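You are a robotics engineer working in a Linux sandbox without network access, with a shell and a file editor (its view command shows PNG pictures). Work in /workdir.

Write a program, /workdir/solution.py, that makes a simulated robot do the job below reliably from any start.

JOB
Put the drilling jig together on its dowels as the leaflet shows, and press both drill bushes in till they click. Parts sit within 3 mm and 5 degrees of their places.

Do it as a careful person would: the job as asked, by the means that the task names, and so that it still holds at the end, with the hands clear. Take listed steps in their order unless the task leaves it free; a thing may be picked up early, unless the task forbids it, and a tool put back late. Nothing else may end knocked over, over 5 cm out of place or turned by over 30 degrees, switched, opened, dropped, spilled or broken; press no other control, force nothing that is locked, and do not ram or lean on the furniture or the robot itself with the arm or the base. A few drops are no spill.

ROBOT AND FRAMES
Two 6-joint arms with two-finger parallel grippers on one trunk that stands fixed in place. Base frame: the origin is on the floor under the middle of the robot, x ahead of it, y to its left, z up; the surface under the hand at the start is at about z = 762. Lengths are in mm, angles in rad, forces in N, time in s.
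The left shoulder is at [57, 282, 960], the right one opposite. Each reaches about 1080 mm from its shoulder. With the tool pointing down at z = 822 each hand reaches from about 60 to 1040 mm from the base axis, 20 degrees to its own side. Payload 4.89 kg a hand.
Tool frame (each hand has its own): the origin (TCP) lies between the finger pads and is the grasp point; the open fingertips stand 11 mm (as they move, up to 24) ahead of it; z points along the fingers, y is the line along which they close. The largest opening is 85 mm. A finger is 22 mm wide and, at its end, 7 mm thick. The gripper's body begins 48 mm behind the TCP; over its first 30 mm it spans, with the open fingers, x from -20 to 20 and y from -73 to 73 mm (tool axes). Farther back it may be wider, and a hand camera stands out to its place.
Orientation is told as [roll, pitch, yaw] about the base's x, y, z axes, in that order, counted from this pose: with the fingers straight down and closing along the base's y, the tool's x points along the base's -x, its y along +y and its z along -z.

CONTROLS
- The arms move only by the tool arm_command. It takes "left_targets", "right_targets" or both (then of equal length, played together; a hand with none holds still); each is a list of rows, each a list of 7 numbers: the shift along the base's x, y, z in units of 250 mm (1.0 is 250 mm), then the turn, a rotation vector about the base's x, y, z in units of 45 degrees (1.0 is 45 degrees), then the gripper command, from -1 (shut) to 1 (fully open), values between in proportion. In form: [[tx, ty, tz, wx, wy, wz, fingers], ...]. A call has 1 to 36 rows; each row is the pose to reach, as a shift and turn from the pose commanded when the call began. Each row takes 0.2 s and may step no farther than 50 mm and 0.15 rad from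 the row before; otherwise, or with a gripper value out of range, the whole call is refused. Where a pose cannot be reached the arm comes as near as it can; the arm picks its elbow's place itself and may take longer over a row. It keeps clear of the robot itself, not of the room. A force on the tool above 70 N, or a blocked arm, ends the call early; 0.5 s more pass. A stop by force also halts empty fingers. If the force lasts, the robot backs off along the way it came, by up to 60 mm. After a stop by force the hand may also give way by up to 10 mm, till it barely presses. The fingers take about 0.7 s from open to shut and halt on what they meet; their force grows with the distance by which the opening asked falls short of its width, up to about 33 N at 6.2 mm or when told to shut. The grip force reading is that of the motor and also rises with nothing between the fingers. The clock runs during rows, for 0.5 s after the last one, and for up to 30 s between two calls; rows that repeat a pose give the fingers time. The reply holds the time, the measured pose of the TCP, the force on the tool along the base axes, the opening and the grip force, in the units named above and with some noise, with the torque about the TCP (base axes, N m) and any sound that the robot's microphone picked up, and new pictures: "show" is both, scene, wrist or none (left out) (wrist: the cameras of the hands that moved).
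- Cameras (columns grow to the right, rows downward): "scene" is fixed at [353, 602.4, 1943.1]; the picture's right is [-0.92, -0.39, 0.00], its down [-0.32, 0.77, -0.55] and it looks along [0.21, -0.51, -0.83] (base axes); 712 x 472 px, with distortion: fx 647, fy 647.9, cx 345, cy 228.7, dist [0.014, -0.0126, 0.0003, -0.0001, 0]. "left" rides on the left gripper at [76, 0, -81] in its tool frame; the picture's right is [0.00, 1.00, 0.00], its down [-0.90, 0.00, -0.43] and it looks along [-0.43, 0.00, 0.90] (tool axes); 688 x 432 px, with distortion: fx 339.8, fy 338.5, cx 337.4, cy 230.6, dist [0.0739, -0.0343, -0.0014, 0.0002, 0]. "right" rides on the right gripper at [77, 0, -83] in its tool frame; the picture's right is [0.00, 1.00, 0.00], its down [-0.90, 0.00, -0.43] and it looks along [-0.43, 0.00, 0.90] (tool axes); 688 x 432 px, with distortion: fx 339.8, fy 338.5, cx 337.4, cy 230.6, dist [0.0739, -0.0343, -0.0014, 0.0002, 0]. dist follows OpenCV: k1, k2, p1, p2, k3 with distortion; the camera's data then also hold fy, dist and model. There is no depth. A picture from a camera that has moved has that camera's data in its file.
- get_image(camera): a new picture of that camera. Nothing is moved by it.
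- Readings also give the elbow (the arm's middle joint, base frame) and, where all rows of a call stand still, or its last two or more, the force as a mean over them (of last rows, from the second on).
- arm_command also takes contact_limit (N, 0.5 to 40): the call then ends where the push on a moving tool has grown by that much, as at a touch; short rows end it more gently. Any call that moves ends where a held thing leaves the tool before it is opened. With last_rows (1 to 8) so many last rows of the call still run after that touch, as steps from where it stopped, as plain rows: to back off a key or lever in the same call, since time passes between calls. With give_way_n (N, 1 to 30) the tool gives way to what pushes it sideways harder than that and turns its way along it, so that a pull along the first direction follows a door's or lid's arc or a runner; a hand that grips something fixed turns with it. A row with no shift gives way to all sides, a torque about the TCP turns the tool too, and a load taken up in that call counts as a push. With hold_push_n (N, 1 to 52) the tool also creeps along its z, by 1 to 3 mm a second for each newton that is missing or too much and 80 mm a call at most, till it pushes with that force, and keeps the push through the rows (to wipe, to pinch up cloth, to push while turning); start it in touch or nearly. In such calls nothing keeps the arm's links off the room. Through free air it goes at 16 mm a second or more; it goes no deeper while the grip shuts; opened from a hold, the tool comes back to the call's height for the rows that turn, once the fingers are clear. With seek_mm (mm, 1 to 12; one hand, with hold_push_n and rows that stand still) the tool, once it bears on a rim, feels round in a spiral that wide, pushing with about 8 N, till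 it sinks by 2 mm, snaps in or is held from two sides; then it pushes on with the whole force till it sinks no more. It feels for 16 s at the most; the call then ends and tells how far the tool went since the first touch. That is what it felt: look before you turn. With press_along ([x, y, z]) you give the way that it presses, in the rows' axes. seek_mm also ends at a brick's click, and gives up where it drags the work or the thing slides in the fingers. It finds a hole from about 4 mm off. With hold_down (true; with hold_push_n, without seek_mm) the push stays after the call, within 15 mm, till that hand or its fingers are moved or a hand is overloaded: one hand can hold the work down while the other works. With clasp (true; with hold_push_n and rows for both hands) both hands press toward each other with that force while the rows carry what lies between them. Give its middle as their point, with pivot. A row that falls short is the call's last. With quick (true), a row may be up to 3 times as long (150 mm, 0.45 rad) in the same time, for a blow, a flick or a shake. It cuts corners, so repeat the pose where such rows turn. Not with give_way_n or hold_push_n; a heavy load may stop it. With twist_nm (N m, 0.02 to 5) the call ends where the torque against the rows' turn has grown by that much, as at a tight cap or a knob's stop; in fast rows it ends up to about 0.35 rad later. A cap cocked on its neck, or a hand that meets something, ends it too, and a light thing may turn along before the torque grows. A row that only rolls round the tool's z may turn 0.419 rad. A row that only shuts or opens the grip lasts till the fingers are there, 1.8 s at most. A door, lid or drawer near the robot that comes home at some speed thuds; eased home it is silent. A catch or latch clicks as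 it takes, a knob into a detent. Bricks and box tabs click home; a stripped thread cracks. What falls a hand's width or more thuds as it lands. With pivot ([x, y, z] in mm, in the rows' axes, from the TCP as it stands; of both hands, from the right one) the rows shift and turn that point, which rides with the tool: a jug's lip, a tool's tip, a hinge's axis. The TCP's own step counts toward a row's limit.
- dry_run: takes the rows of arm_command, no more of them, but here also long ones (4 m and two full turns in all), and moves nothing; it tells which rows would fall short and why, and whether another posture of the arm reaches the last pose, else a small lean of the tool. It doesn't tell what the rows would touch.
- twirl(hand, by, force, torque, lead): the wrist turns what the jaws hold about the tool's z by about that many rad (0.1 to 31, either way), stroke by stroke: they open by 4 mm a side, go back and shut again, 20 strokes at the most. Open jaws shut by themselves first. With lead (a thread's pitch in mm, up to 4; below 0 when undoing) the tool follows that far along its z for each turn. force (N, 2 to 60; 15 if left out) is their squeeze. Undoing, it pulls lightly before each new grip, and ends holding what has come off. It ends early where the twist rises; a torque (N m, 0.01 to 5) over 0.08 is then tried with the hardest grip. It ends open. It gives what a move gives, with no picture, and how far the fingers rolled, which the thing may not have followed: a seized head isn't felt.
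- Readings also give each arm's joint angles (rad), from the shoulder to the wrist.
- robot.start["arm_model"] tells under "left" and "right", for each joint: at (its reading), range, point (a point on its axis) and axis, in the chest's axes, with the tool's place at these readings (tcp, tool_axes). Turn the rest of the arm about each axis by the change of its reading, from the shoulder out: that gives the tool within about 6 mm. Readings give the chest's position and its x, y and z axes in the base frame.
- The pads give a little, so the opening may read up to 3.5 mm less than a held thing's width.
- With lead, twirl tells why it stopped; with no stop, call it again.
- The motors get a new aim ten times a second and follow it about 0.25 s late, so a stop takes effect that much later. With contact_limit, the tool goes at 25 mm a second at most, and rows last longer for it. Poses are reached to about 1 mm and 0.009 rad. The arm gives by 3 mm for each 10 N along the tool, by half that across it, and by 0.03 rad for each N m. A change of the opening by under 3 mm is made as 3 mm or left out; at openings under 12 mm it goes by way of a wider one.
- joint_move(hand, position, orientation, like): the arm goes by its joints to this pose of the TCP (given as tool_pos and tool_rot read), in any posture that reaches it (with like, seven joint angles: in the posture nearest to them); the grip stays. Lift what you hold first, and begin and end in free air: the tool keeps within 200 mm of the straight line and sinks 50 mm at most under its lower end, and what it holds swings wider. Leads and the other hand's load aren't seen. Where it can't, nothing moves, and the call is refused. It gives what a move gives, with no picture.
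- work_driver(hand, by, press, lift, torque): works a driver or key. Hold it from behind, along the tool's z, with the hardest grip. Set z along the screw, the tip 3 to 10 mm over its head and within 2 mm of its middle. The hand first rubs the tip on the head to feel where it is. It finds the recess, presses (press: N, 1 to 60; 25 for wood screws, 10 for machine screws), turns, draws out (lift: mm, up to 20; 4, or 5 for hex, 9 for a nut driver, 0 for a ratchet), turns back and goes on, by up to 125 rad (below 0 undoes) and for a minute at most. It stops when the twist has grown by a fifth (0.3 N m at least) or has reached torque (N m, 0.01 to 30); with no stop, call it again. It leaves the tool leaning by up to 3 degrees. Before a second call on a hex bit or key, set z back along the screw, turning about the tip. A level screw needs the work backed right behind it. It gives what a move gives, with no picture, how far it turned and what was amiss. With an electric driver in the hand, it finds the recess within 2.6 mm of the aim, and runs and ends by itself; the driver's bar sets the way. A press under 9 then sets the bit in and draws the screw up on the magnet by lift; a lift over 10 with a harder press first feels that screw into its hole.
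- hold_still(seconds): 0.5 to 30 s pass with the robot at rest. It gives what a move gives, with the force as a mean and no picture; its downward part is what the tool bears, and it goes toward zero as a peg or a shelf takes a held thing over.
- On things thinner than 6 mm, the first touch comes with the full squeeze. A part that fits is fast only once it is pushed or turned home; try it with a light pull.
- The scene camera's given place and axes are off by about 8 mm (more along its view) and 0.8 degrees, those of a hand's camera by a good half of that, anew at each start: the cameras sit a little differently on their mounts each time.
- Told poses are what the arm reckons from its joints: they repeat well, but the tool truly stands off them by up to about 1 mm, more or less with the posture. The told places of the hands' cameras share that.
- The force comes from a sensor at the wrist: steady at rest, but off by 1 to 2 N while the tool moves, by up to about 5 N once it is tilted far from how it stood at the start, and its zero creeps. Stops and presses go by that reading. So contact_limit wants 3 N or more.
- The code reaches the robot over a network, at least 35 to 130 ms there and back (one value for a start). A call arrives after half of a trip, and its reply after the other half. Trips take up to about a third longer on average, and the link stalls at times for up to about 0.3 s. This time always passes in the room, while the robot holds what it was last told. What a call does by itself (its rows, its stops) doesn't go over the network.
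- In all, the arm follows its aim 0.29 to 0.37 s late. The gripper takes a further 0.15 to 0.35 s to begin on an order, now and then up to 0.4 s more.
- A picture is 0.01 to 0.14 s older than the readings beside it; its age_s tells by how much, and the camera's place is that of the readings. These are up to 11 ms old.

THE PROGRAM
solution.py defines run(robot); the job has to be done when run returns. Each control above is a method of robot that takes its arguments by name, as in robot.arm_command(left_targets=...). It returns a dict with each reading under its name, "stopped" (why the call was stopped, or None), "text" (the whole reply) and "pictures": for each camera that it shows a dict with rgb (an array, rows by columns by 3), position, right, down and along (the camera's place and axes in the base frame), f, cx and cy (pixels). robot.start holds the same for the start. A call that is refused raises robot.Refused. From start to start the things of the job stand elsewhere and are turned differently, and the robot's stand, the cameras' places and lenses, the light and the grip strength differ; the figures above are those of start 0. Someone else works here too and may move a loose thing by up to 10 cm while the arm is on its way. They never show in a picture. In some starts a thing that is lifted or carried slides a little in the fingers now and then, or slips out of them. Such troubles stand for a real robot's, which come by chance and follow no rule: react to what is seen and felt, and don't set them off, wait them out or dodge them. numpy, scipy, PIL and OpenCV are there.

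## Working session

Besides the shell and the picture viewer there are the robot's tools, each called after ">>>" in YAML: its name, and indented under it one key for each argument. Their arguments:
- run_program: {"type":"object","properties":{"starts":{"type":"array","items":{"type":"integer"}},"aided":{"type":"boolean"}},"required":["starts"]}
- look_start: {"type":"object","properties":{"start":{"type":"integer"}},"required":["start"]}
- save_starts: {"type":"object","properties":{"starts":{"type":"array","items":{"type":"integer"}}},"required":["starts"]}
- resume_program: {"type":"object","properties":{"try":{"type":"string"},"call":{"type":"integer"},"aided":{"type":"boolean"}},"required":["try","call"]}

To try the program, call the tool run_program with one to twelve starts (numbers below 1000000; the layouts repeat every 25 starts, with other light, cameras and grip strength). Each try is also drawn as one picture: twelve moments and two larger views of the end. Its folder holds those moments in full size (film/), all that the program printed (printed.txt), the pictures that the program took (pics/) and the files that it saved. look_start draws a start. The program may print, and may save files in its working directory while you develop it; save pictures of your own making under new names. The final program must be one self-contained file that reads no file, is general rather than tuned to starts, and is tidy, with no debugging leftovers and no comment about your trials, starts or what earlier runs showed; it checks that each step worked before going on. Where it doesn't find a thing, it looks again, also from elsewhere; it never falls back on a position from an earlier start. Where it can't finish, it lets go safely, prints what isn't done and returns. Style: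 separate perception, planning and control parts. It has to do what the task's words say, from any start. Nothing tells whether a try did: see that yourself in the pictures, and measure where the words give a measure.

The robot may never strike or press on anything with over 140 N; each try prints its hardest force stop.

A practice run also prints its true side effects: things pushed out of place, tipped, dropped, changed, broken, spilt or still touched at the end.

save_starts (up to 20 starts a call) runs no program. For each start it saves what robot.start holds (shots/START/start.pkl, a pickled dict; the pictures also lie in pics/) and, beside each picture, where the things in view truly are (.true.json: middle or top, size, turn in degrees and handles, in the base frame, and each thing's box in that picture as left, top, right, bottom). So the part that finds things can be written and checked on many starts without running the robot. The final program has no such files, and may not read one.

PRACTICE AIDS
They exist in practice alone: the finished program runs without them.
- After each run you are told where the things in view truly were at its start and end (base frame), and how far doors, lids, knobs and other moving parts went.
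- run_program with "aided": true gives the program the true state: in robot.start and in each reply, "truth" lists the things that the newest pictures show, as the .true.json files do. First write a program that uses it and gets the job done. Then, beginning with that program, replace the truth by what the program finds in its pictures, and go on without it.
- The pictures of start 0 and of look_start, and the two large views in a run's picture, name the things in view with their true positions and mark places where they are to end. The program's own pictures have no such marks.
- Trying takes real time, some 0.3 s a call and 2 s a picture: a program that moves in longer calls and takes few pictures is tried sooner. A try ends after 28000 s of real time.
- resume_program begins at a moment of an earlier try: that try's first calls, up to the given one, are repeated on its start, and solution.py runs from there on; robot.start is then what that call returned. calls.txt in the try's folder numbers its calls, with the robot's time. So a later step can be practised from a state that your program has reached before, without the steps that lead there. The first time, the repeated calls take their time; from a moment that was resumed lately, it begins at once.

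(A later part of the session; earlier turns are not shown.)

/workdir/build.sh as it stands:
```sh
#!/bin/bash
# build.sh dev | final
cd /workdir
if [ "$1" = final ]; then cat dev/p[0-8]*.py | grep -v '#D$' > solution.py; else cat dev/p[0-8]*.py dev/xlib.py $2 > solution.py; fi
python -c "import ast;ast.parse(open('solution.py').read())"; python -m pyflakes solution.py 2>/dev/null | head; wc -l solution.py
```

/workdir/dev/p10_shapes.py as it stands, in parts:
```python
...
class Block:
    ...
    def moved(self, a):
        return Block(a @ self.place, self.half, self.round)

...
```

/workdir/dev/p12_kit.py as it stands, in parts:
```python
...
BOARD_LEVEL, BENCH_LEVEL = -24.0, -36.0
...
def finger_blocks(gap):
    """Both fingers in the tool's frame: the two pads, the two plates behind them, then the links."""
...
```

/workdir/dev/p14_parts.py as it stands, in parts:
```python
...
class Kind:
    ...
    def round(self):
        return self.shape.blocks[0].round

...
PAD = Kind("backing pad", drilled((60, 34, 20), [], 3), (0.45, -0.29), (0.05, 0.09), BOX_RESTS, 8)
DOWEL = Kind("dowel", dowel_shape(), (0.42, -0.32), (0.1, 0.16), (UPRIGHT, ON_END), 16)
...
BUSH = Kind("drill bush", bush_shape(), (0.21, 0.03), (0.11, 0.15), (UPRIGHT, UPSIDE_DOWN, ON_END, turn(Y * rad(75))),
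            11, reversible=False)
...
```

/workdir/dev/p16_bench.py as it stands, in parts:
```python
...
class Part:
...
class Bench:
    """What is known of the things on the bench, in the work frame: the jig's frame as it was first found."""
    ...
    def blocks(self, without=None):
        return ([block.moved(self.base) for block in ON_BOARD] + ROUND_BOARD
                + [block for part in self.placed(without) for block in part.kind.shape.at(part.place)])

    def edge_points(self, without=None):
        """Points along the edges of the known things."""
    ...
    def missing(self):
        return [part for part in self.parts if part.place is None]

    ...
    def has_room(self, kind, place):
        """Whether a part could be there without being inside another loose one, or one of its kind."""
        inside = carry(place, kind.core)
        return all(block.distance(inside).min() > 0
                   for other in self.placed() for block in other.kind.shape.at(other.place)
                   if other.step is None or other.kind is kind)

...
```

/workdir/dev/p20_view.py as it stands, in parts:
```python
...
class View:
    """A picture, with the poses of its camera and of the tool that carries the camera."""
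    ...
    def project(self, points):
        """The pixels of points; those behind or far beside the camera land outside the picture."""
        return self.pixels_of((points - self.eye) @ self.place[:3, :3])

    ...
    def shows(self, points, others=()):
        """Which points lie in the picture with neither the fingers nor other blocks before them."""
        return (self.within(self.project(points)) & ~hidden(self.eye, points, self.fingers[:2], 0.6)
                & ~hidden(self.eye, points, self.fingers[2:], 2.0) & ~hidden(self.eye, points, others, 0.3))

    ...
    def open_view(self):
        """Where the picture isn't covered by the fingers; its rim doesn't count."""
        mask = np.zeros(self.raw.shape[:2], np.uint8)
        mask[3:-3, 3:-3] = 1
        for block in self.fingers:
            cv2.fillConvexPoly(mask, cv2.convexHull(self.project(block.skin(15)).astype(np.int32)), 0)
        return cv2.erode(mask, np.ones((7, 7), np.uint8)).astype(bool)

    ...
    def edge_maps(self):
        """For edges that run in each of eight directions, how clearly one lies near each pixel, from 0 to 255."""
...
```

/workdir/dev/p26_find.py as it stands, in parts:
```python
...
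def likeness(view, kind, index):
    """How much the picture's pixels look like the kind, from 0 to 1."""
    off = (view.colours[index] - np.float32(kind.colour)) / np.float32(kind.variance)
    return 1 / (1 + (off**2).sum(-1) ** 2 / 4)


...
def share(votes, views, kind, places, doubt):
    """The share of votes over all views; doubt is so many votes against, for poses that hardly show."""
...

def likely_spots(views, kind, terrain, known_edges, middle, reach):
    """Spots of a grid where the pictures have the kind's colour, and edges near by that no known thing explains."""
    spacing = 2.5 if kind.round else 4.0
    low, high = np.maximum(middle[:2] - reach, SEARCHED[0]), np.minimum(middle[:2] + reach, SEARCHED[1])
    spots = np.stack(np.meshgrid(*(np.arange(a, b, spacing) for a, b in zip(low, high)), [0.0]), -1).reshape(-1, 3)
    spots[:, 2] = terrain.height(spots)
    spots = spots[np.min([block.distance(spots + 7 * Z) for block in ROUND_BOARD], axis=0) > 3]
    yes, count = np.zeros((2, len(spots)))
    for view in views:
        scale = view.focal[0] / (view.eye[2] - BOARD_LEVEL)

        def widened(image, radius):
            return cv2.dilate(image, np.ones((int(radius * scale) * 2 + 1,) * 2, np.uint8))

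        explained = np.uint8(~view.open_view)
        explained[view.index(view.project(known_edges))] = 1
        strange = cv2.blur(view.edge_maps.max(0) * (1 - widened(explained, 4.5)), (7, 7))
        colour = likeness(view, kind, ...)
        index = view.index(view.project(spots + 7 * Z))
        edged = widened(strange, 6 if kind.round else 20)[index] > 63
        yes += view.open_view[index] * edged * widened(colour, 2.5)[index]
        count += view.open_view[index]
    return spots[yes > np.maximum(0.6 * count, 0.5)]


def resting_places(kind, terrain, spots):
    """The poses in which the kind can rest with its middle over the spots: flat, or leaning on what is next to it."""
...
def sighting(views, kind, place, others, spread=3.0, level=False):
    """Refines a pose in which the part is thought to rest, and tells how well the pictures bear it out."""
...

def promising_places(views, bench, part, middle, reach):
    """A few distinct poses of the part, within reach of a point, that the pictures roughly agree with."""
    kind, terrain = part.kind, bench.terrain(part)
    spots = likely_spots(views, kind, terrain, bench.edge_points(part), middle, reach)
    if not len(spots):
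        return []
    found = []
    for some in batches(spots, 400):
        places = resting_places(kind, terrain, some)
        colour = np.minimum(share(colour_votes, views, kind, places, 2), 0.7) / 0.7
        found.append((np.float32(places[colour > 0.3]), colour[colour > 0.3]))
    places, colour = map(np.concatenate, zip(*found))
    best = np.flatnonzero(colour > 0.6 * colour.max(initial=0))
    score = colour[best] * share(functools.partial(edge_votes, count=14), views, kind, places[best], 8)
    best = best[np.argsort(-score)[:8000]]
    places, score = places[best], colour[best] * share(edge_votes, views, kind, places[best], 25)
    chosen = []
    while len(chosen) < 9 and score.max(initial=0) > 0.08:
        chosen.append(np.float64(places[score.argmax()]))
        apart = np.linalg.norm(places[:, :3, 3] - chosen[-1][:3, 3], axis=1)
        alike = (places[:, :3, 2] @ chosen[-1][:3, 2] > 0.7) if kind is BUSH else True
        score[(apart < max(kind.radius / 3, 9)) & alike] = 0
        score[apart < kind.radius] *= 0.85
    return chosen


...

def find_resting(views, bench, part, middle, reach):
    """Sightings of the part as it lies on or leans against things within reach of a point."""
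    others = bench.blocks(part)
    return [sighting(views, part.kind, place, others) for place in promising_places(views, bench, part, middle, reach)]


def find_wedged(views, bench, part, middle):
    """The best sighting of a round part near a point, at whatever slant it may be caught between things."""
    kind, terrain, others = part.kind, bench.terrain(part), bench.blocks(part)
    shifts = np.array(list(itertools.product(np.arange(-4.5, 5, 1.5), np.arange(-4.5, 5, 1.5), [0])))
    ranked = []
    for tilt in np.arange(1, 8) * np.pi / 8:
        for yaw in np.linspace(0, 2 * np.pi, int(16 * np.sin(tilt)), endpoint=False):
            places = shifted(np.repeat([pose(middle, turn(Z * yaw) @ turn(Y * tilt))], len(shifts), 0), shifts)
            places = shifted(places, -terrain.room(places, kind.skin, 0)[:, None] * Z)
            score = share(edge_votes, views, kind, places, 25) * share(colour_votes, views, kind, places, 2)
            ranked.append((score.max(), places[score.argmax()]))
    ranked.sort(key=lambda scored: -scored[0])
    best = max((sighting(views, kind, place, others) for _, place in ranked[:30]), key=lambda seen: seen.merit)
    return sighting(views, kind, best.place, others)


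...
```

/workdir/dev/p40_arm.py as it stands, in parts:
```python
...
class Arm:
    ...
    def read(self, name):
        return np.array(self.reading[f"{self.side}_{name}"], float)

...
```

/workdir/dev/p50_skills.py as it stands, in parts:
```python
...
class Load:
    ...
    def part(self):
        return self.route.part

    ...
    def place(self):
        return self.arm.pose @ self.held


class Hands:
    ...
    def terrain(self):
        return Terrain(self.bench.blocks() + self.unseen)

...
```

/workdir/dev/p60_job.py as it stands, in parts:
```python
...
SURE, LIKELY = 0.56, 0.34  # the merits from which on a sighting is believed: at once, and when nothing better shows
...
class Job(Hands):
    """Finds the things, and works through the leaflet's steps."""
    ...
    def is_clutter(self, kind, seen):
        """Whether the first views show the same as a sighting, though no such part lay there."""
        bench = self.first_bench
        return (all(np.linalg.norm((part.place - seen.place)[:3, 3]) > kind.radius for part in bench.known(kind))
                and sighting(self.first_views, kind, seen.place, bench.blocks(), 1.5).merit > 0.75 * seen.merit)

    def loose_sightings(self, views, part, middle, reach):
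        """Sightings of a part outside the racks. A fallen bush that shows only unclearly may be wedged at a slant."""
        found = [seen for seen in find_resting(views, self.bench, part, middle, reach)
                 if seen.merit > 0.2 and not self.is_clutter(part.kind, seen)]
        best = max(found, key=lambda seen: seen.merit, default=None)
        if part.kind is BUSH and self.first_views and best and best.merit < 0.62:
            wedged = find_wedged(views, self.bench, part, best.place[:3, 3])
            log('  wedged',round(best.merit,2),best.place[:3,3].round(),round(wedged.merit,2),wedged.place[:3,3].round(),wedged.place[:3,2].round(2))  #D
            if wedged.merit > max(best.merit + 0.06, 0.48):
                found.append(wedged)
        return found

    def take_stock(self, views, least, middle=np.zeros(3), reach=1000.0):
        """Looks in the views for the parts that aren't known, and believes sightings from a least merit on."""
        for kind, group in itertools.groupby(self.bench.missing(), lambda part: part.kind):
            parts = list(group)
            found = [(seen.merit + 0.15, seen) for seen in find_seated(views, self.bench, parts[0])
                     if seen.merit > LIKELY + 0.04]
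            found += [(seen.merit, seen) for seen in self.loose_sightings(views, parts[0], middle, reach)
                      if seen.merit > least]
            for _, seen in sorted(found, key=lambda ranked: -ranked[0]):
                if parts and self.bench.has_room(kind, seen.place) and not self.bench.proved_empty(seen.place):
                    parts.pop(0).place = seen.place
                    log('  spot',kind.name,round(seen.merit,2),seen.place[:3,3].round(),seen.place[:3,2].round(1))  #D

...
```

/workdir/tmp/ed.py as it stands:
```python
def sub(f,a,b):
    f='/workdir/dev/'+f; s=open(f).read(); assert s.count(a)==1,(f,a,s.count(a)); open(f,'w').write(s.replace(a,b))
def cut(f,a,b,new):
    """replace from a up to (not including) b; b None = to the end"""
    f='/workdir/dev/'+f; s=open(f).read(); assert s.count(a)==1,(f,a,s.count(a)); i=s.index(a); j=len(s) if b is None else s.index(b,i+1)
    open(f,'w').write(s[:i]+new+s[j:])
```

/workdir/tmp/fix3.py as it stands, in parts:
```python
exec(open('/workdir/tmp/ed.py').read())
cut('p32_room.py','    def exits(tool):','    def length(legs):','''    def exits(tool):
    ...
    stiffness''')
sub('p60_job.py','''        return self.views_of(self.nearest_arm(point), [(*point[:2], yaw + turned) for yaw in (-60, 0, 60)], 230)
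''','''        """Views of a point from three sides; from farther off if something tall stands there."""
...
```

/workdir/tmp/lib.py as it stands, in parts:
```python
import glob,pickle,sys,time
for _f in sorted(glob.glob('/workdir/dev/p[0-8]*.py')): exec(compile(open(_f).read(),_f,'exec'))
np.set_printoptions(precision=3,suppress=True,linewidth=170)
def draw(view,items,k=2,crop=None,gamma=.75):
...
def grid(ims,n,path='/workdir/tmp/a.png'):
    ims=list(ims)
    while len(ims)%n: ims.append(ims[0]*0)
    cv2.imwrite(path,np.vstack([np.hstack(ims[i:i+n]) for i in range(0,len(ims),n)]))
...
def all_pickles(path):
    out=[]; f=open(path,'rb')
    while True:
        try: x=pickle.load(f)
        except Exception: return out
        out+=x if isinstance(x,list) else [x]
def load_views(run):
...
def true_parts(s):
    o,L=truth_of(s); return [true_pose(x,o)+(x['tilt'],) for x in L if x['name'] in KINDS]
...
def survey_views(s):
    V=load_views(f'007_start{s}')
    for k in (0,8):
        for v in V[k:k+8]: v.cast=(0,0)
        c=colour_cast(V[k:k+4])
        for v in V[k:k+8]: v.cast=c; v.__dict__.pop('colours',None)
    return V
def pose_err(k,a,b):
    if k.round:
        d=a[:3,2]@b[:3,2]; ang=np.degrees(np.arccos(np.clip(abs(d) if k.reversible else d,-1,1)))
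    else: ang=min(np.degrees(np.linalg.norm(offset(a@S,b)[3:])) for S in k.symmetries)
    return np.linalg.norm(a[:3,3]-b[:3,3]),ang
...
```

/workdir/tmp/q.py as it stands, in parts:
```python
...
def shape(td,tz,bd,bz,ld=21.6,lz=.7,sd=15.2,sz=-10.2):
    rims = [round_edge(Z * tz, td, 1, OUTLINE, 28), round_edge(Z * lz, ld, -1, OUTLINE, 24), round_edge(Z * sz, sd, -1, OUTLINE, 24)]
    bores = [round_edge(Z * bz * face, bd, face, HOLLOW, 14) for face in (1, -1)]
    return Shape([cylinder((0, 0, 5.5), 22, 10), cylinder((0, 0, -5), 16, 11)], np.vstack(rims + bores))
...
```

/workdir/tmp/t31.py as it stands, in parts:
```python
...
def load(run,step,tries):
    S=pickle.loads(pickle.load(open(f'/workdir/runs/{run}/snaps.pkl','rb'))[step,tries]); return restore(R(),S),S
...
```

```bash
cd /workdir/tmp; cat > reg.py <<'E'
exec(open('/workdir/tmp/lib.py').read())
def mk(d):
    v=View.__new__(View); v.__dict__.update(d); v.size=np.array(v.raw.shape[1::-1]); v.eye=v.place[:3,3]
    v.fingers=[b.moved(v.tool) for b in finger_blocks(v.gap)]; return v
def log(*a): pass
for d in sys.argv[1:]:
    L=all_pickles(d+'/views.pkl')
    first=[mk(x) for x in L[:8] if x['tag']=='survey']
    S=pickle.loads(pickle.load(open(d+'/snaps.pkl','rb'))[0,0])
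    J=Job.__new__(Job); J.bench=Bench(); J.first_views,J.first_bench=[],Bench()
    t=time.time(); J.take_stock(first,SURE); m1=len(J.bench.missing()); J.take_stock(first,LIKELY); t=time.time()-t
    bad=[]
    for p in J.bench.parts:
        olds=[f for q,f in zip(J.bench.parts,S['first']) if q.kind is p.kind and f is not None]
        e=min(np.linalg.norm(f[:3,3]-p.place[:3,3]) for f in olds) if p.place is not None else None
        if e is None or e>3: bad.append((p.kind.name,e and round(e),p.place is not None and p.place[:3,3].round()))
    # best ghost per kind with all real ones known
    for p,f in zip(J.bench.parts,S['first']): p.place=f
    gh=[]
    for k in (BUSH,DOWEL,PAD):
        F=[s for s in find_resting(first,J.bench,Part(k),np.zeros(3),1000) if J.bench.has_room(k,s.place)]
        if F:
            s=max(F,key=lambda s:s.merit); gh.append(f'{k.name[-5:]} {s.merit:.2f}@{s.place[0,3]:.0f},{s.place[1,3]:.0f}')
    print(d[-12:],f'{t:.0f}s unsure {m1}',bad,*gh,flush=True)
E
(python reg.py ../runs/026_* ../runs/029_start15* ../runs/029_start16[23] > o1.txt 2>&1 &  python reg.py ../runs/028_* ../runs/029_start16[78] ../runs/029_start17* > o2.txt 2>&1; wait); cat o1.txt o2.txt
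```

```text
026_start101 17s unsure 0 []  bush 0.36@197,-156 dowel 0.43@234,-284 g pad 0.36@201,-222
026_start104 16s unsure 0 []  bush 0.24@-6,-102 dowel 0.42@118,-341 g pad 0.40@63,-245
026_start105 18s unsure 0 []  bush 0.34@205,-202 dowel 0.38@195,-124 g pad 0.33@207,228
026_start107 18s unsure 0 []  bush 0.29@196,162 dowel 0.55@103,413 g pad 0.27@195,-242
026_start110 18s unsure 0 []  bush 0.30@201,-200 dowel 0.37@195,-121 g pad 0.35@58,-209
026_start115 13s unsure 0 []  bush 0.26@202,-199 dowel 0.39@196,162 g pad 0.38@-129,-194
026_start119 14s unsure 0 []  bush 0.35@205,-193 dowel 0.36@-66,217 g pad 0.41@198,-235
026_start123 16s unsure 0 []  bush 0.30@199,-201 dowel 0.40@233,-238 g pad 0.36@202,-240
029_start153 18s unsure 1 []  bush 0.29@200,-184 dowel 0.36@104,427 g pad 0.43@203,-225
029_start154 16s unsure 0 []  bush 0.25@-7,88 dowel 0.34@229,-241 g pad 0.32@201,-241
029_start162 19s unsure 0 []  bush 0.50@215,-225 dowel 0.40@-67,210 g pad 0.34@203,216
029_start163 18s unsure 0 []  bush 0.27@-8,-84 dowel 0.36@198,-227 g pad 0.36@-130,-195
028_start125 20s unsure 1 []  bush 0.27@197,158 dowel 0.52@102,413 g pad 0.30@200,-223
028_start126 18s unsure 0 [('dowel', 42, array([-55., 280.,   6.]))]  bush 0.30@196,180 dowel 0.39@-65,264 g pad 0.32@202,-235
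028_start127 18s unsure 0 []  bush 0.26@201,118 dowel 0.41@274,-305 g pad 0.46@-138,-254
028_start133 14s unsure 0 []  bush 0.39@198,-138 dowel 0.45@196,-122 g pad 0.51@130,-105
028_start134 17s unsure 0 []  bush 0.32@196,159 dowel 0.53@102,414 g pad 0.31@57,-300
028_start136 14s unsure 0 []  bush 0.35@201,-200 dowel 0.36@-118,-43 g pad 0.36@201,-241
028_start139 16s unsure 0 []  bush 0.37@207,199 dowel 0.30@231,-235 g pad 0.32@200,-236
028_start144 15s unsure 0 []  bush 0.33@205,-194 dowel 0.35@199,184 g pad 0.42@203,-233
029_start167 19s unsure 1 [('drill bush', 7, array([ 173., -197.,  -10.]))]  bush 0.37@197,-184 dowel 0.53@103,413 g pad 0.40@65,-197
029_start168 18s unsure 0 []  bush 0.27@200,-195 dowel 0.38@191,-238 g pad 0.29@196,-243
029_start171 18s unsure 0 []  bush 0.30@196,165 dowel 0.39@198,-134 g pad 0.33@201,-241
029_start172 18s unsure 0 []  bush 0.27@197,-141 dowel 0.44@-66,211 g pad 0.36@197,-226
```

```bash
cd /workdir; grep -n "spot drill" runs/029_start167/log.txt | head; grep -n "take drill" runs/029_start167/log.txt | cut -c1-200; cat > tmp/e.py <<'E'
exec(open('/workdir/tmp/ed.py').read())
sub('p26_find.py','def likely_spots(views, kind, terrain, known_edges, middle, reach):','def likely_spots(views, kind, terrain, known_edges, middle, reach, margin):')
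sub('p26_find.py','axis=0) > 3]','axis=0) > margin]')
sub('p26_find.py','def promising_places(views, bench, part, middle, reach):','def promising_places(views, bench, part, middle, reach, margin):')
sub('p26_find.py','bench.edge_points(part), middle, reach)','bench.edge_points(part), middle, reach, margin)')
cut('p26_find.py','def find_resting','def find_wedged','''def find_resting(views, bench, part, middle, reach, margin):
    """Sightings of the part within reach of a point, and no nearer than a margin to what stands round the board."""
    others = bench.blocks(part)
    return [sighting(views, part.kind, place, others)
            for place in promising_places(views, bench, part, middle, reach, margin)]


''')
cut('p60_job.py','    def loose_sightings','    def take_stock(','''    def loose_sightings(self, views, part, middle, reach):
        """Sightings of a part outside the racks. One that has fallen may lie in any corner, a bush at any slant."""
        if not self.first_views:
            return find_resting(views, self.bench, part, middle, reach, 13)
        found = [seen for seen in find_resting(views, self.bench, part, middle, reach, 3)
                 if seen.merit > 0.2 and not self.is_clutter(part.kind, seen)]
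        best = max(found, key=lambda seen: seen.merit, default=None)
        if part.kind is BUSH and best and best.merit < 0.62:
            wedged = find_wedged(views, self.bench, part, best.place[:3, 3])
            log('  wedged',round(best.merit,2),best.place[:3,3].round(),round(wedged.merit,2),wedged.place[:3,3].round(),wedged.place[:3,2].round(2))  #D
            if wedged.merit > max(best.merit + 0.06, 0.48) and not self.is_clutter(BUSH, wedged):
                found.append(wedged)
        return found

''')
E
python tmp/e.py; cd tmp; sed -i 's/np.zeros(3),1000) if/np.zeros(3),1000,13) if/' reg.py
(python reg.py ../runs/026_* ../runs/029_start15* ../runs/029_start16[23] > o1.txt 2>&1 &  python reg.py ../runs/028_* ../runs/029_start16[78] ../runs/029_start17* > o2.txt 2>&1; wait); cat o1.txt o2.txt
```

```text
9:  spot drill bush 0.83 [-123.0 -235.0  -25.0] [-0.1  0.1  1.0]
10:  spot drill bush 0.69 [ 168.0 -193.0  -14.0] [-0.0  0.0  1.0]
151:  take drill bush left lean 9 skew 0 w 22 cost 0.6 sup 0.69 merit 0.75 [ 0.6 -0.6 -0.0  0.0  0.1  0.3] at [-123.0 -235.0  -25.0] 
167:  take drill bush right lean 0 skew 0 w 22 cost 0.6 sup 0.68 merit 0.73 [ 0.4 -0.3  0.0 -0.0 -0.1  0.0] at [ 167.0 -194.0  -14.0] 
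026_start101 16s unsure 0 []  bush 0.27@-6,88 dowel 0.43@234,-284 g pad 0.36@201,-222
026_start104 16s unsure 0 []  bush 0.24@-6,-102 dowel 0.42@118,-341 g pad 0.40@63,-245
026_start105 18s unsure 0 []  bush 0.28@-6,88 dowel 0.38@234,-238 g pad 0.33@207,228
026_start107 18s unsure 0 []  bush 0.28@-6,80 dowel 0.38@-67,201 g pad 0.27@195,-242
026_start110 17s unsure 0 []  bush 0.24@-7,88 dowel 0.38@279,-310 g pad 0.35@58,-209
026_start115 14s unsure 0 []  bush 0.25@-7,51 dowel 0.33@217,-259 g pad 0.38@-129,-194
026_start119 15s unsure 0 []  bush 0.24@-7,-102 dowel 0.36@-66,217 g pad 0.41@198,-235
026_start123 16s unsure 0 []  bush 0.34@188,-107 dowel 0.40@233,-238 g pad 0.36@202,-240
029_start153 18s unsure 1 []  bush 0.27@-7,-65 dowel 0.42@187,-226 g pad 0.43@203,-225
029_start154 15s unsure 0 []  bush 0.25@-7,88 dowel 0.35@-66,247 g pad 0.32@201,-241
029_start162 16s unsure 0 []  bush 0.49@214,-225 dowel 0.46@240,-292 g pad 0.31@203,218
029_start163 15s unsure 0 []  bush 0.27@-8,-84 dowel 0.37@187,-133 g pad 0.36@-130,-195
028_start125 20s unsure 1 []  bush 0.23@-6,-102 dowel 0.35@277,-309 g pad 0.30@200,-223
028_start126 16s unsure 0 [('dowel', 42, array([-55., 280.,   6.]))]  bush 0.24@-6,-81 dowel 0.39@-65,264 g pad 0.32@202,-235
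028_start127 17s unsure 0 []  bush 0.25@-7,-102 dowel 0.41@274,-305 g pad 0.46@-138,-254
028_start133 14s unsure 0 []  bush 0.21@-8,-66 dowel 0.36@-67,258 g pad 0.51@130,-105
028_start134 16s unsure 0 []  bush 0.25@-5,88 dowel 0.35@-66,246 g pad 0.31@57,-300
028_start136 16s unsure 0 []  bush 0.25@-6,-102 dowel 0.36@-118,-43 g pad 0.36@201,-241
028_start139 16s unsure 0 []  bush 0.26@-5,-103 dowel 0.30@231,-235 g pad 0.32@200,-236
028_start144 15s unsure 0 []  bush 0.26@178,99 dowel 0.34@280,-305 g pad 0.42@200,-233
029_start167 18s unsure 1 [('drill bush', 7, array([ 173., -197.,  -10.]))]  bush 0.25@-6,61 dowel 0.39@-67,210 g pad 0.40@65,-197
029_start168 16s unsure 0 []  bush 0.24@-7,89 dowel 0.38@191,-238 g pad 0.29@196,-243
029_start171 16s unsure 0 []  bush 0.21@-4,90 dowel 0.31@226,-233 g pad 0.33@201,-241
029_start172 15s unsure 0 []  bush 0.25@-6,-102 dowel 0.44@-66,211 g pad 0.36@197,-226
```

```bash
cd /workdir/tmp; sed 's#/workdir/dev/#/workdir/dev_bak6/#' lib.py > lib6.py; sed 's#tmp/lib.py#tmp/lib6.py#; s/1000,13/1000/' reg.py > reg6.py; python reg6.py ../runs/029_start167 ../runs/029_start162; cat > q.py <<'E'
exec(open('/workdir/tmp/reg.py').read().split("for d in")[0])
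d='../runs/029_start167'
L=all_pickles(d+'/views.pkl'); print([x['tag'] for x in L[:20]])
first=[mk(x) for x in L[:8]]
S=pickle.loads(pickle.load(open(d+'/snaps.pkl','rb'))[0,0])
B=Bench()
for p,f in zip(B.parts,S['first']): p.place=f if p.kind is not BUSH else None
for m in (3,10,13):
  F=sorted(find_resting(first,B,B.missing()[0],np.zeros(3),1000,m),key=lambda s:-s.merit)
  print(m)
  for s in F[:5]: print(f'  {s.merit:.2f} {s.support:.2f}',s.place[:3,3].round(1),s.place[:3,2].round(2))
E
python q.py
```

```text
029_start167 12s unsure 0 []  bush 0.29@169,-185 dowel 0.39@-67,210 g pad 0.40@65,-197
029_start162 15s unsure 0 []  bush 0.50@215,-225 dowel 0.46@240,-292 g pad 0.32@203,217
['survey', 'survey', 'survey', 'survey', 'survey', 'survey', 'survey', 'survey', 'take', 'held', 'held', 'jig', 'jig', 'check', 'take', 'held', 'held', 'jig', 'jig', 'check']
3
  0.83 0.80 [-122.9 -234.8  -25.2] [-0.14  0.09  0.99]
  0.50 0.47 [-121.  -233.7  -25.5] [-0. -0. -1.]
  0.47 0.46 [ 172.8 -197.1  -10.1] [-0.81  0.51  0.28]
  0.37 0.37 [ 197.5 -184.1  -26.8] [0.83 0.01 0.55]
  0.35 0.33 [195.6 191.2 -23.1] [ 0.85 -0.    0.53]
10
  0.83 0.80 [-122.9 -234.8  -25.2] [-0.14  0.09  0.99]
  0.50 0.47 [-121.  -233.7  -25.5] [-0. -0. -1.]
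  0.47 0.46 [ 172.8 -197.1  -10.1] [-0.81  0.51  0.28]
  0.38 0.38 [-122.  -234.5  -25.5] [0.92 0.28 0.26]
  0.31 0.30 [ 175.2 -196.8  -13.4] [ 0.83 -0.56  0.  ]
13
  0.83 0.80 [-122.9 -234.8  -25.2] [-0.14  0.09  0.99]
  0.50 0.47 [-121.  -233.7  -25.5] [-0. -0. -1.]
  0.47 0.46 [ 172.8 -197.1  -10.1] [-0.81  0.51  0.28]
  0.38 0.38 [-122.  -234.5  -25.5] [0.92 0.28 0.26]
  0.31 0.30 [ 175.2 -196.8  -13.4] [ 0.83 -0.56  0.  ]
```

```bash
cd /workdir/tmp; cat > q.py <<'E'
exec(open('/workdir/tmp/reg.py').read().split("for d in")[0])
d='../runs/029_start167'
L=all_pickles(d+'/views.pkl')
views=[mk(x) for x in L[:8]]
S=pickle.loads(pickle.load(open(d+'/snaps.pkl','rb'))[0,0])
B=Bench()
for p,f in zip(B.parts,S['first']): 
    p.place=f if p.kind is not BUSH else None
    print(p.kind.name,f[:3,3].round(1),f[:3,2].round(2))
part=B.missing()[0]; terrain=B.terrain(part); others=B.blocks(part)
spots=likely_spots(views,BUSH,terrain,B.edge_points(part),np.zeros(3),1000,13)
near=spots[np.hypot(spots[:,0]-168,spots[:,1]+193)<12]; print(len(spots),near)
P=resting_places(BUSH,terrain,near)
col=np.minimum(share(colour_votes,views,BUSH,P,2),.7)/.7; e=share(edge_votes,views,BUSH,P,25); e14=share(functools.partial(edge_votes,count=14),views,BUSH,P,8)
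for i in np.argsort(-col*e)[:8]: print(P[i,:3,3],P[i,:3,2].round(2),col[i].round(2),e[i].round(2),e14[i].round(2))
up=np.flatnonzero(P[:,2,2]>.99)
for i in up[np.argsort(-(col*e)[up])[:5]]:
    s=sighting(views,BUSH,P[i],others); print('up',P[i,:3,3],col[i].round(2),e[i].round(2),e14[i].round(2),round(s.merit,2),s.place[:3,3])
for p in promising_places(views,B,part,np.zeros(3),1000,13): print('cand',p[:3,3],p[:3,2].round(2),round(sighting(views,BUSH,p,others).merit,2))
T=S['first'][7]
grid([draw(v,[(BUSH.shape,T)],4,(T[:3,3],40)) for v in views if v.shows(T[None,:3,3],[]).all()],4)
E
python q.py
```

```text
long fence [149.8  20.   -8.5] [-0.01 -0.    1.  ]
short guide [ 95.8 292.1  -8.7] [0. 0. 1.]
end stop [128.9 212.1  -8.6] [-0.01 -0.    1.  ]
bush bridge [ 182.7 -289.9  -18.1] [-0. -0.  1.]
backing pad [  65.7 -196.6  -14. ] [0. 0. 1.]
backing pad [-125.4  -85.2  -16.8] [-0.35  0.01  0.94]
drill bush [-122.9 -234.8  -25.2] [-0.14  0.09  0.99]
drill bush [ 167.5 -193.3  -13.7] [-0.  0.  1.]
dowel [ -0.1 238.    6.1] [0. 0. 1.]
dowel [ -0.1 196.1   6. ] [-0.  0.  1.]
dowel [-55.1 237.7   6. ] [ 0. -0.  1.]
dowel [-55.2 195.8   5.9] [0. 0. 1.]
dowel [  0.3 279.9   6. ] [0. 0. 1.]
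dowel [-54.9 279.7   6.1] [-0. -0.  1.]
1569 [[ 175.  -202.5  -24. ]
 [ 175.  -200.   -24. ]
 [ 175.  -197.5  -24. ]
 [ 160.  -195.   -24. ]
 [ 162.5 -195.   -24. ]
 [ 157.5 -190.   -24. ]
 [ 160.  -190.   -24. ]
 [ 162.5 -190.   -24. ]
 [ 160.  -187.5  -24. ]
 [ 162.5 -187.5  -24. ]
 [ 165.  -187.5  -24. ]
 [ 167.5 -187.5  -24. ]
 [ 170.  -187.5  -24. ]
 [ 172.5 -187.5  -24. ]
 [ 175.  -187.5  -24. ]
 [ 160.  -185.   -24. ]
 [ 162.5 -185.   -24. ]
 [ 165.  -185.   -24. ]
 [ 167.5 -185.   -24. ]
 [ 172.5 -185.   -24. ]]
[ 175.    -197.5    -13.504] [-0.78  0.57  0.26] 1.0 0.31 0.34
[ 175.    -200.     -13.504] [-0.78  0.57  0.26] 1.0 0.31 0.35
[ 175.    -200.     -13.504] [-0.57  0.78  0.26] 1.0 0.3 0.34
[ 175.  -197.5  -13. ] [ 0.81 -0.59  0.  ] 1.0 0.3 0.34
[ 175.    -197.5    -13.504] [-0.92  0.3   0.26] 1.0 0.29 0.35
[ 175.    -197.5    -13.504] [ 0.78 -0.57  0.26] 1.0 0.29 0.32
[ 175.    -202.5    -13.504] [-0.57  0.78  0.26] 1.0 0.29 0.35
[ 175.    -197.5    -13.504] [-0.57  0.78  0.26] 1.0 0.28 0.32
up [ 162.5 -190.   -13.5] 0.96 0.29 0.24 0.69 [ 167.501 -193.341  -13.721]
up [ 162.5 -195.   -13.5] 0.91 0.28 0.3 0.74 [ 167.791 -193.735  -13.701]
up [ 167.5 -187.5  -13.5] 0.95 0.27 0.23 0.3 [ 167.626 -187.172  -13.425]
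up [ 165.  -187.5  -13.5] 0.94 0.26 0.22 0.33 [ 163.488 -188.193  -12.875]
up [ 170.  -187.5  -13.5] 0.96 0.24 0.23 0.32 [ 169.853 -187.662  -13.556]
cand [-122.5 -235.   -25.5] [ 0.  0. -1.] 0.5
cand [-125.  -235.   -25.5] [0. 0. 1.] 0.83
cand [ 175.    -197.5    -13.504] [-0.78  0.57  0.26] 0.47
cand [-7.5   90.    10.496] [0.   0.97 0.26] 0.23
cand [ 175.  -197.5  -13. ] [ 0.81 -0.59  0.  ] 0.31
cand [  -7.5   -102.5     10.496] [-0.   -0.97  0.26] 0.23
cand [ -7.5   -65.     10.496] [0.   0.97 0.26] 0.24
cand [ -5.    -82.5    10.496] [-0.97  0.    0.26] 0.17
cand [-122.5   -235.     -25.504] [0.92 0.3  0.26] 0.38
```

```bash
cd /workdir/tmp; cat >> q.py <<'E'
spot=np.array([[167.5,-192.5,-24],[167.5,-195,-24],[162.5,-190,-24]]); known_edges=B.edge_points(part); kind=BUSH
for view in views:
        scale = view.focal[0] / (view.eye[2] - BOARD_LEVEL)
        def widened(image, radius):
            return cv2.dilate(image, np.ones((int(radius * scale) * 2 + 1,) * 2, np.uint8))
        explained = np.uint8(~view.open_view)
        explained[view.index(view.project(known_edges))] = 1
        strange = cv2.blur(view.edge_maps.max(0) * (1 - widened(explained, 4.5)), (7, 7))
        colour = likeness(view, kind, ...)
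        index = view.index(view.project(spot + 7 * Z))
        print(view.open_view[index],widened(strange,6)[index],widened(colour,2.5)[index],scale)
E
python q.py | tail -8
```

```text
[ True  True  True] [183 195 174] [0.883 0.925 0.914] 1.1861107520325413
[False False False] [0 0 0] [0.271 0.201 0.271] 1.1851877571066636
[False False False] [0 0 0] [0.281 0.281 0.292] 1.1860678283595454
[False False False] [0 0 0] [0.996 0.998 0.996] 1.185040210399512
[ True  True  True] [194 194 194] [0.996 0.996 0.776] 1.185158980111868
[ True  True  True] [172 170 172] [0.998 0.999 0.915] 1.1828989565991188
[ True  True False] [23 28  5] [0.544 0.628 0.482] 1.1825050952070084
[ True  True  True] [20 20 62] [0.823 0.823 0.75 ] 1.1832213363862307
```

View /workdir/tmp/a.png

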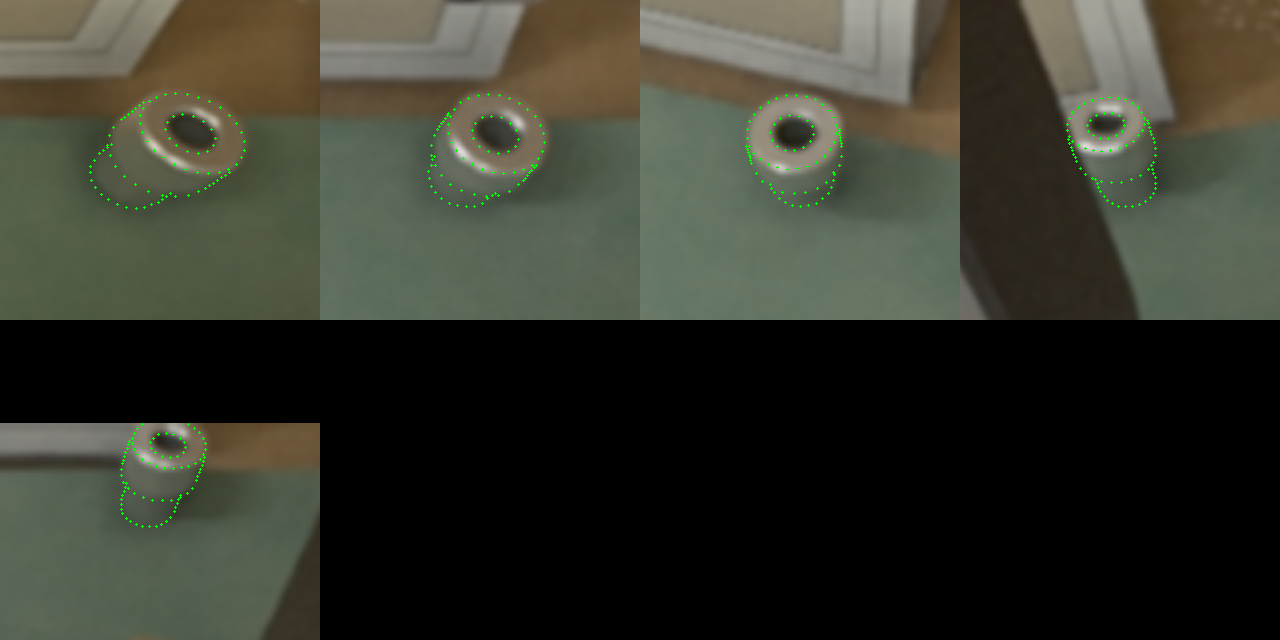

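```bash
cd /workdir; cat > tmp/e.py <<'E'
exec(open('/workdir/tmp/ed.py').read())
sub('p26_find.py','widened(strange, 6 if kind.round else 20)','widened(strange, {DOWEL: 6, BUSH: 10}.get(kind, 20))')
sub('p26_find.py','np.maximum(0.6 * count, 0.5)','np.maximum(0.5 * count, 0.5)')
E
python tmp/e.py; cd tmp; 
(python reg.py ../runs/026_* ../runs/029_start15* ../runs/029_start16[23] > o1.txt 2>&1 &  python reg.py ../runs/028_* ../runs/029_start16[78] ../runs/029_start17* > o2.txt 2>&1; wait); cat o1.txt o2.txt
```

```text
026_start101 16s unsure 0 []  bush 0.27@-6,88 dowel 0.43@234,-284 g pad 0.36@201,-222
026_start104 16s unsure 0 []  bush 0.27@58,-92 dowel 0.42@118,-341 g pad 0.40@63,-245
026_start105 18s unsure 0 []  bush 0.35@58,70 dowel 0.41@-67,210 g pad 0.32@199,-223
026_start107 19s unsure 0 []  bush 0.27@84,-120 dowel 0.39@198,-240 g pad 0.27@195,-242
026_start110 19s unsure 0 []  bush 0.26@183,-183 dowel 0.38@279,-310 g pad 0.35@58,-209
026_start115 15s unsure 0 []  bush 0.28@58,98 dowel 0.37@-59,-225 g pad 0.38@-129,-194
026_start119 15s unsure 0 []  bush 0.33@187,-100 dowel 0.34@-67,219 g pad 0.41@198,-235
026_start123 18s unsure 0 []  bush 0.34@188,-107 dowel 0.40@233,-238 g pad 0.36@202,-240
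029_start153 18s unsure 1 []  bush 0.36@189,33 dowel 0.42@187,-226 g pad 0.43@203,-225
029_start154 16s unsure 0 []  bush 0.29@82,-93 dowel 0.36@-67,211 g pad 0.32@201,-241
029_start162 18s unsure 0 []  bush 0.49@214,-225 dowel 0.42@238,-280 g pad 0.31@203,218
029_start163 18s unsure 0 []  bush 0.27@-8,-84 dowel 0.37@187,-133 g pad 0.36@-130,-195
028_start125 19s unsure 1 []  bush 0.26@58,52 dowel 0.39@-67,217 g pad 0.30@200,-223
028_start126 17s unsure 0 [('dowel', 42, array([-55., 280.,   6.]))]  bush 0.24@-6,-81 dowel 0.39@-65,264 g pad 0.32@202,-235
028_start127 19s unsure 0 []  bush 0.25@-7,-102 dowel 0.41@274,-305 g pad 0.46@-138,-254
028_start133 15s unsure 0 []  bush 0.21@-8,89 dowel 0.36@-67,258 g pad 0.51@130,-105
028_start134 17s unsure 0 []  bush 0.28@57,-90 dowel 0.36@-67,213 g pad 0.39@57,-301
028_start136 17s unsure 0 []  bush 0.25@-6,-102 dowel 0.36@-118,-43 g pad 0.36@202,-241
028_start139 16s unsure 0 []  bush 0.26@-5,-103 dowel 0.34@-67,217 g pad 0.32@200,-236
028_start144 16s unsure 0 []  bush 0.25@186,-154 dowel 0.37@-67,210 g pad 0.42@200,-233
029_start167 16s unsure 0 []  bush 0.38@-128,-237 dowel 0.44@188,-229 g pad 0.40@65,-197
029_start168 18s unsure 0 []  bush 0.28@182,-184 dowel 0.38@191,-238 g pad 0.29@196,-243
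029_start171 17s unsure 0 []  bush 0.29@58,73 dowel 0.33@-67,217 g pad 0.33@201,-241
029_start172 19s unsure 0 []  bush 0.25@-6,-102 dowel 0.44@-66,211 g pad 0.36@197,-226
```

```bash
cd /workdir/tmp; cat > reg2.py <<'E'
exec(open('/workdir/tmp/reg.py').read().split("for d in")[0])
for d in sys.argv[1:]:
    s=int(d.split('start')[1])
    L=all_pickles(d+'/views.pkl')
    if not all(x['tag']=='survey' for x in L[:8]) or 'raw' not in L[0]: continue
    first=[mk(x) for x in L[:8]]
    J=Job.__new__(Job); J.bench=Bench(); J.first_views,J.first_bench=[],Bench()
    t=time.time(); J.take_stock(first,SURE); m1=[p.kind.name for p in J.bench.missing()]; J.take_stock(first,LIKELY); t=time.time()-t
    T=true_parts(s); bad=[]
    for p in J.bench.parts:
        if p.place is None: bad.append((p.kind.name,None)); continue
        c=[pose_err(k,a,p.place) for k,a,_ in T if k is p.kind]
        e=min(c) if c else (999,0)
        if e[0]>3.5: bad.append((p.kind.name,np.round(e),p.place[:3,3].round()))
    print(d[-12:],f'{t:.0f}s unsure {m1}',bad,flush=True)
E
ls -d ../runs/02[0-5]_* | wc -l; D=($(ls -d ../runs/01[89]_* ../runs/02[0-5]_*)); echo ${#D[@]}; (python reg2.py ${D[@]:0:22} > o1.txt 2>&1 &  python reg2.py ${D[@]:22:24} > o2.txt 2>&1; wait); cat o1.txt o2.txt | cut -c1-220
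```

```text
13
15
Traceback (most recent call last):
  File "/workdir/tmp/reg2.py", line 5, in <module>
    if not all(x['tag']=='survey' for x in L[:8]) or 'raw' not in L[0]: continue
                                                                  ~^^^
IndexError: list index out of range
```

```bash
cd /workdir/tmp; for d in ../runs/01[89]_* ../runs/02[0-5]_*; do echo $d $(stat -c %s $d/views.pkl 2>/dev/null); done; df -h /workdir | tail -1; ls -d ../runs/007*
```

```text
../runs/018_start28 28653462
../runs/019_start28 17549150
../runs/020_start28 0
../runs/021_start28 0
../runs/022_start28 0
../runs/023_start28 119694877
../runs/023_start78 133300939
../runs/023_start81 101652473
../runs/023_start87 109910813
../runs/023_start88 88950758
../runs/023_start91 97923665
../runs/023_start95 88950758
../runs/023_start99 88950758
../runs/024_start28 19267392
../runs/025_start87 11167575
/dev/vda        252G   11G   71G  14% /
../runs/007_start50
../runs/007_start51
../runs/007_start53
../runs/007_start54
../runs/007_start55
../runs/007_start57
../runs/007_start60
../runs/007_start63
../runs/007_start65
../runs/007_start69
../runs/007_start72
../runs/007_start73
```

```bash
cd /workdir/tmp; cat > reg2.py <<'E'
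exec(open('/workdir/tmp/reg.py').read().split("for d in")[0])
for d in sys.argv[1:]:
    s=int(d.split('start')[1])
    if '007_' in d:
        V=survey_views(s); first=V[:4]+V[8:12]
    else: first=[v for v in load_views(d.split('/')[-1])[:8]]
    J=Job.__new__(Job); J.bench=Bench(); J.first_views,J.first_bench=[],Bench()
    t=time.time(); J.take_stock(first,SURE); m1=[p.kind.name for p in J.bench.missing()]; J.take_stock(first,LIKELY); t=time.time()-t
    T=true_parts(s); bad=[]
    for p in J.bench.parts:
        if p.place is None: bad.append((p.kind.name,None)); continue
        c=[pose_err(k,a,p.place) for k,a,_ in T if k is p.kind]
        e=min(c) if c else (999,0)
        if e[0]>3.5: bad.append((p.kind.name,np.round(e),p.place[:3,3].round()))
    print(d[-12:],f'{t:.0f}s unsure {m1}',bad,flush=True)
E
D=($(ls -d ../runs/007_* ../runs/023_*)); (python reg2.py ${D[@]:0:10} > o1.txt 2>&1 &  python reg2.py ${D[@]:10:24} > o2.txt 2>&1; wait); cat o1.txt o2.txt | cut -c1-260
```

```text
/007_start50 21s unsure ['backing pad', 'drill bush', 'drill bush', 'dowel', 'dowel'] [('backing pad', None), ('drill bush', array([302.,  76.]), array([-7., 89.,  2.])), ('drill bush', None), ('dowel', array([320.,  76.]), array([ -61., -124.,   -6.])), ('dow
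/007_start51 19s unsure ['bush bridge', 'backing pad', 'drill bush', 'dowel', 'dowel', 'dowel'] [('bush bridge', array([16., 77.]), array([ 187., -282.,  -19.])), ('backing pad', array([26., 90.]), array([ -13., -186.,    6.])), ('drill bush', None), ('dowel',
/007_start53 19s unsure ['backing pad', 'drill bush', 'drill bush', 'dowel', 'dowel', 'dowel', 'dowel'] [('backing pad', array([66., 41.]), array([ 168., -236.,    3.])), ('drill bush', None), ('drill bush', None), ('dowel', array([319.,  76.]), array([ -62., 
/007_start54 22s unsure ['end stop', 'backing pad', 'drill bush', 'dowel', 'dowel'] [('end stop', None), ('backing pad', array([45., 90.]), array([   2., -183.,   26.])), ('drill bush', None), ('dowel', array([321.,  75.]), array([ -61., -125.,   -7.])), ('dow
/007_start55 21s unsure ['short guide', 'backing pad', 'backing pad', 'drill bush', 'dowel', 'dowel', 'dowel'] [('short guide', None), ('backing pad', None), ('backing pad', None), ('drill bush', None), ('dowel', array([21., 90.]), array([-59., 218.,   1.])), 
/007_start57 18s unsure ['backing pad', 'dowel', 'dowel', 'dowel'] [('backing pad', None), ('dowel', array([321.,  76.]), array([ -61., -124.,   -7.])), ('dowel', None), ('dowel', None)]
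/007_start60 19s unsure ['drill bush', 'drill bush', 'dowel', 'dowel'] [('drill bush', None), ('drill bush', None), ('dowel', array([20., 90.]), array([-60., 220.,  -1.])), ('dowel', array([20., 89.]), array([  1., 220.,  -3.])), ('dowel', array([322.,  73.]),
/007_start63 16s unsure ['bush bridge', 'backing pad', 'backing pad', 'dowel', 'dowel', 'dowel'] [('bush bridge', array([6., 1.]), array([ 191., -277.,  -17.])), ('backing pad', array([534.,  86.]), array([198., 236., -11.])), ('backing pad', None), ('dowel', 
/007_start65 21s unsure ['short guide', 'end stop', 'bush bridge', 'backing pad', 'drill bush', 'drill bush', 'dowel', 'dowel'] [('short guide', None), ('backing pad', array([563.,  80.]), array([145., 317., -16.])), ('backing pad', array([135.,  77.]), array(
/007_start69 17s unsure ['long fence', 'bush bridge', 'backing pad', 'dowel', 'dowel'] [('long fence', None), ('bush bridge', None), ('backing pad', None), ('dowel', array([189.,  90.]), array([187., 178., -19.])), ('dowel', array([323.,  80.]), array([ -62., 
/007_start72 17s unsure ['bush bridge', 'backing pad', 'dowel', 'dowel'] [('bush bridge', None), ('backing pad', array([107.,  48.]), array([ 191., -260.,  -17.])), ('dowel', array([314.,   0.]), array([ -62., -118.,   16.])), ('dowel', None)]
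/007_start73 21s unsure ['backing pad', 'drill bush', 'dowel', 'dowel', 'dowel', 'dowel'] [('backing pad', array([202.,  45.]), array([ 191., -241.,  -17.])), ('drill bush', None), ('dowel', array([18., 49.]), array([-12., 226.,  13.])), ('dowel', array([20., 
/023_start28 19s unsure ['backing pad'] []
/023_start78 20s unsure ['backing pad'] []
/023_start81 13s unsure [] []
/023_start87 17s unsure [] []
/023_start88 17s unsure [] []
/023_start91 16s unsure [] []
/023_start95 17s unsure [] []
/023_start99 17s unsure [] []
```

```bash
cd /workdir/tmp; sed -i 's/first=V\[:4\]+V\[8:12\]/first=V/' reg2.py; D=($(ls -d ../runs/007_*)); (python reg2.py ${D[@]:0:6} > o1.txt 2>&1 &  python reg2.py ${D[@]:6:24} > o2.txt 2>&1; wait); cat o1.txt o2.txt | cut -c1-260
```

```text
/007_start50 31s unsure [] []
/007_start51 32s unsure ['backing pad'] []
/007_start53 33s unsure ['backing pad'] []
/007_start54 27s unsure [] []
/007_start55 30s unsure [] []
/007_start57 31s unsure [] []
/007_start60 32s unsure [] []
/007_start63 29s unsure [] []
/007_start65 27s unsure [] []
/007_start69 26s unsure [] []
/007_start72 31s unsure [] []
/007_start73 30s unsure [] []
```

```bash
cd /workdir; cp -r dev dev_bak7; ./build.sh final; awk 'length>120' solution.py | head; cp solution.py tmp/final_v2.py; ./build.sh dev
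```

```text
2342 solution.py
2444 solution.py
```

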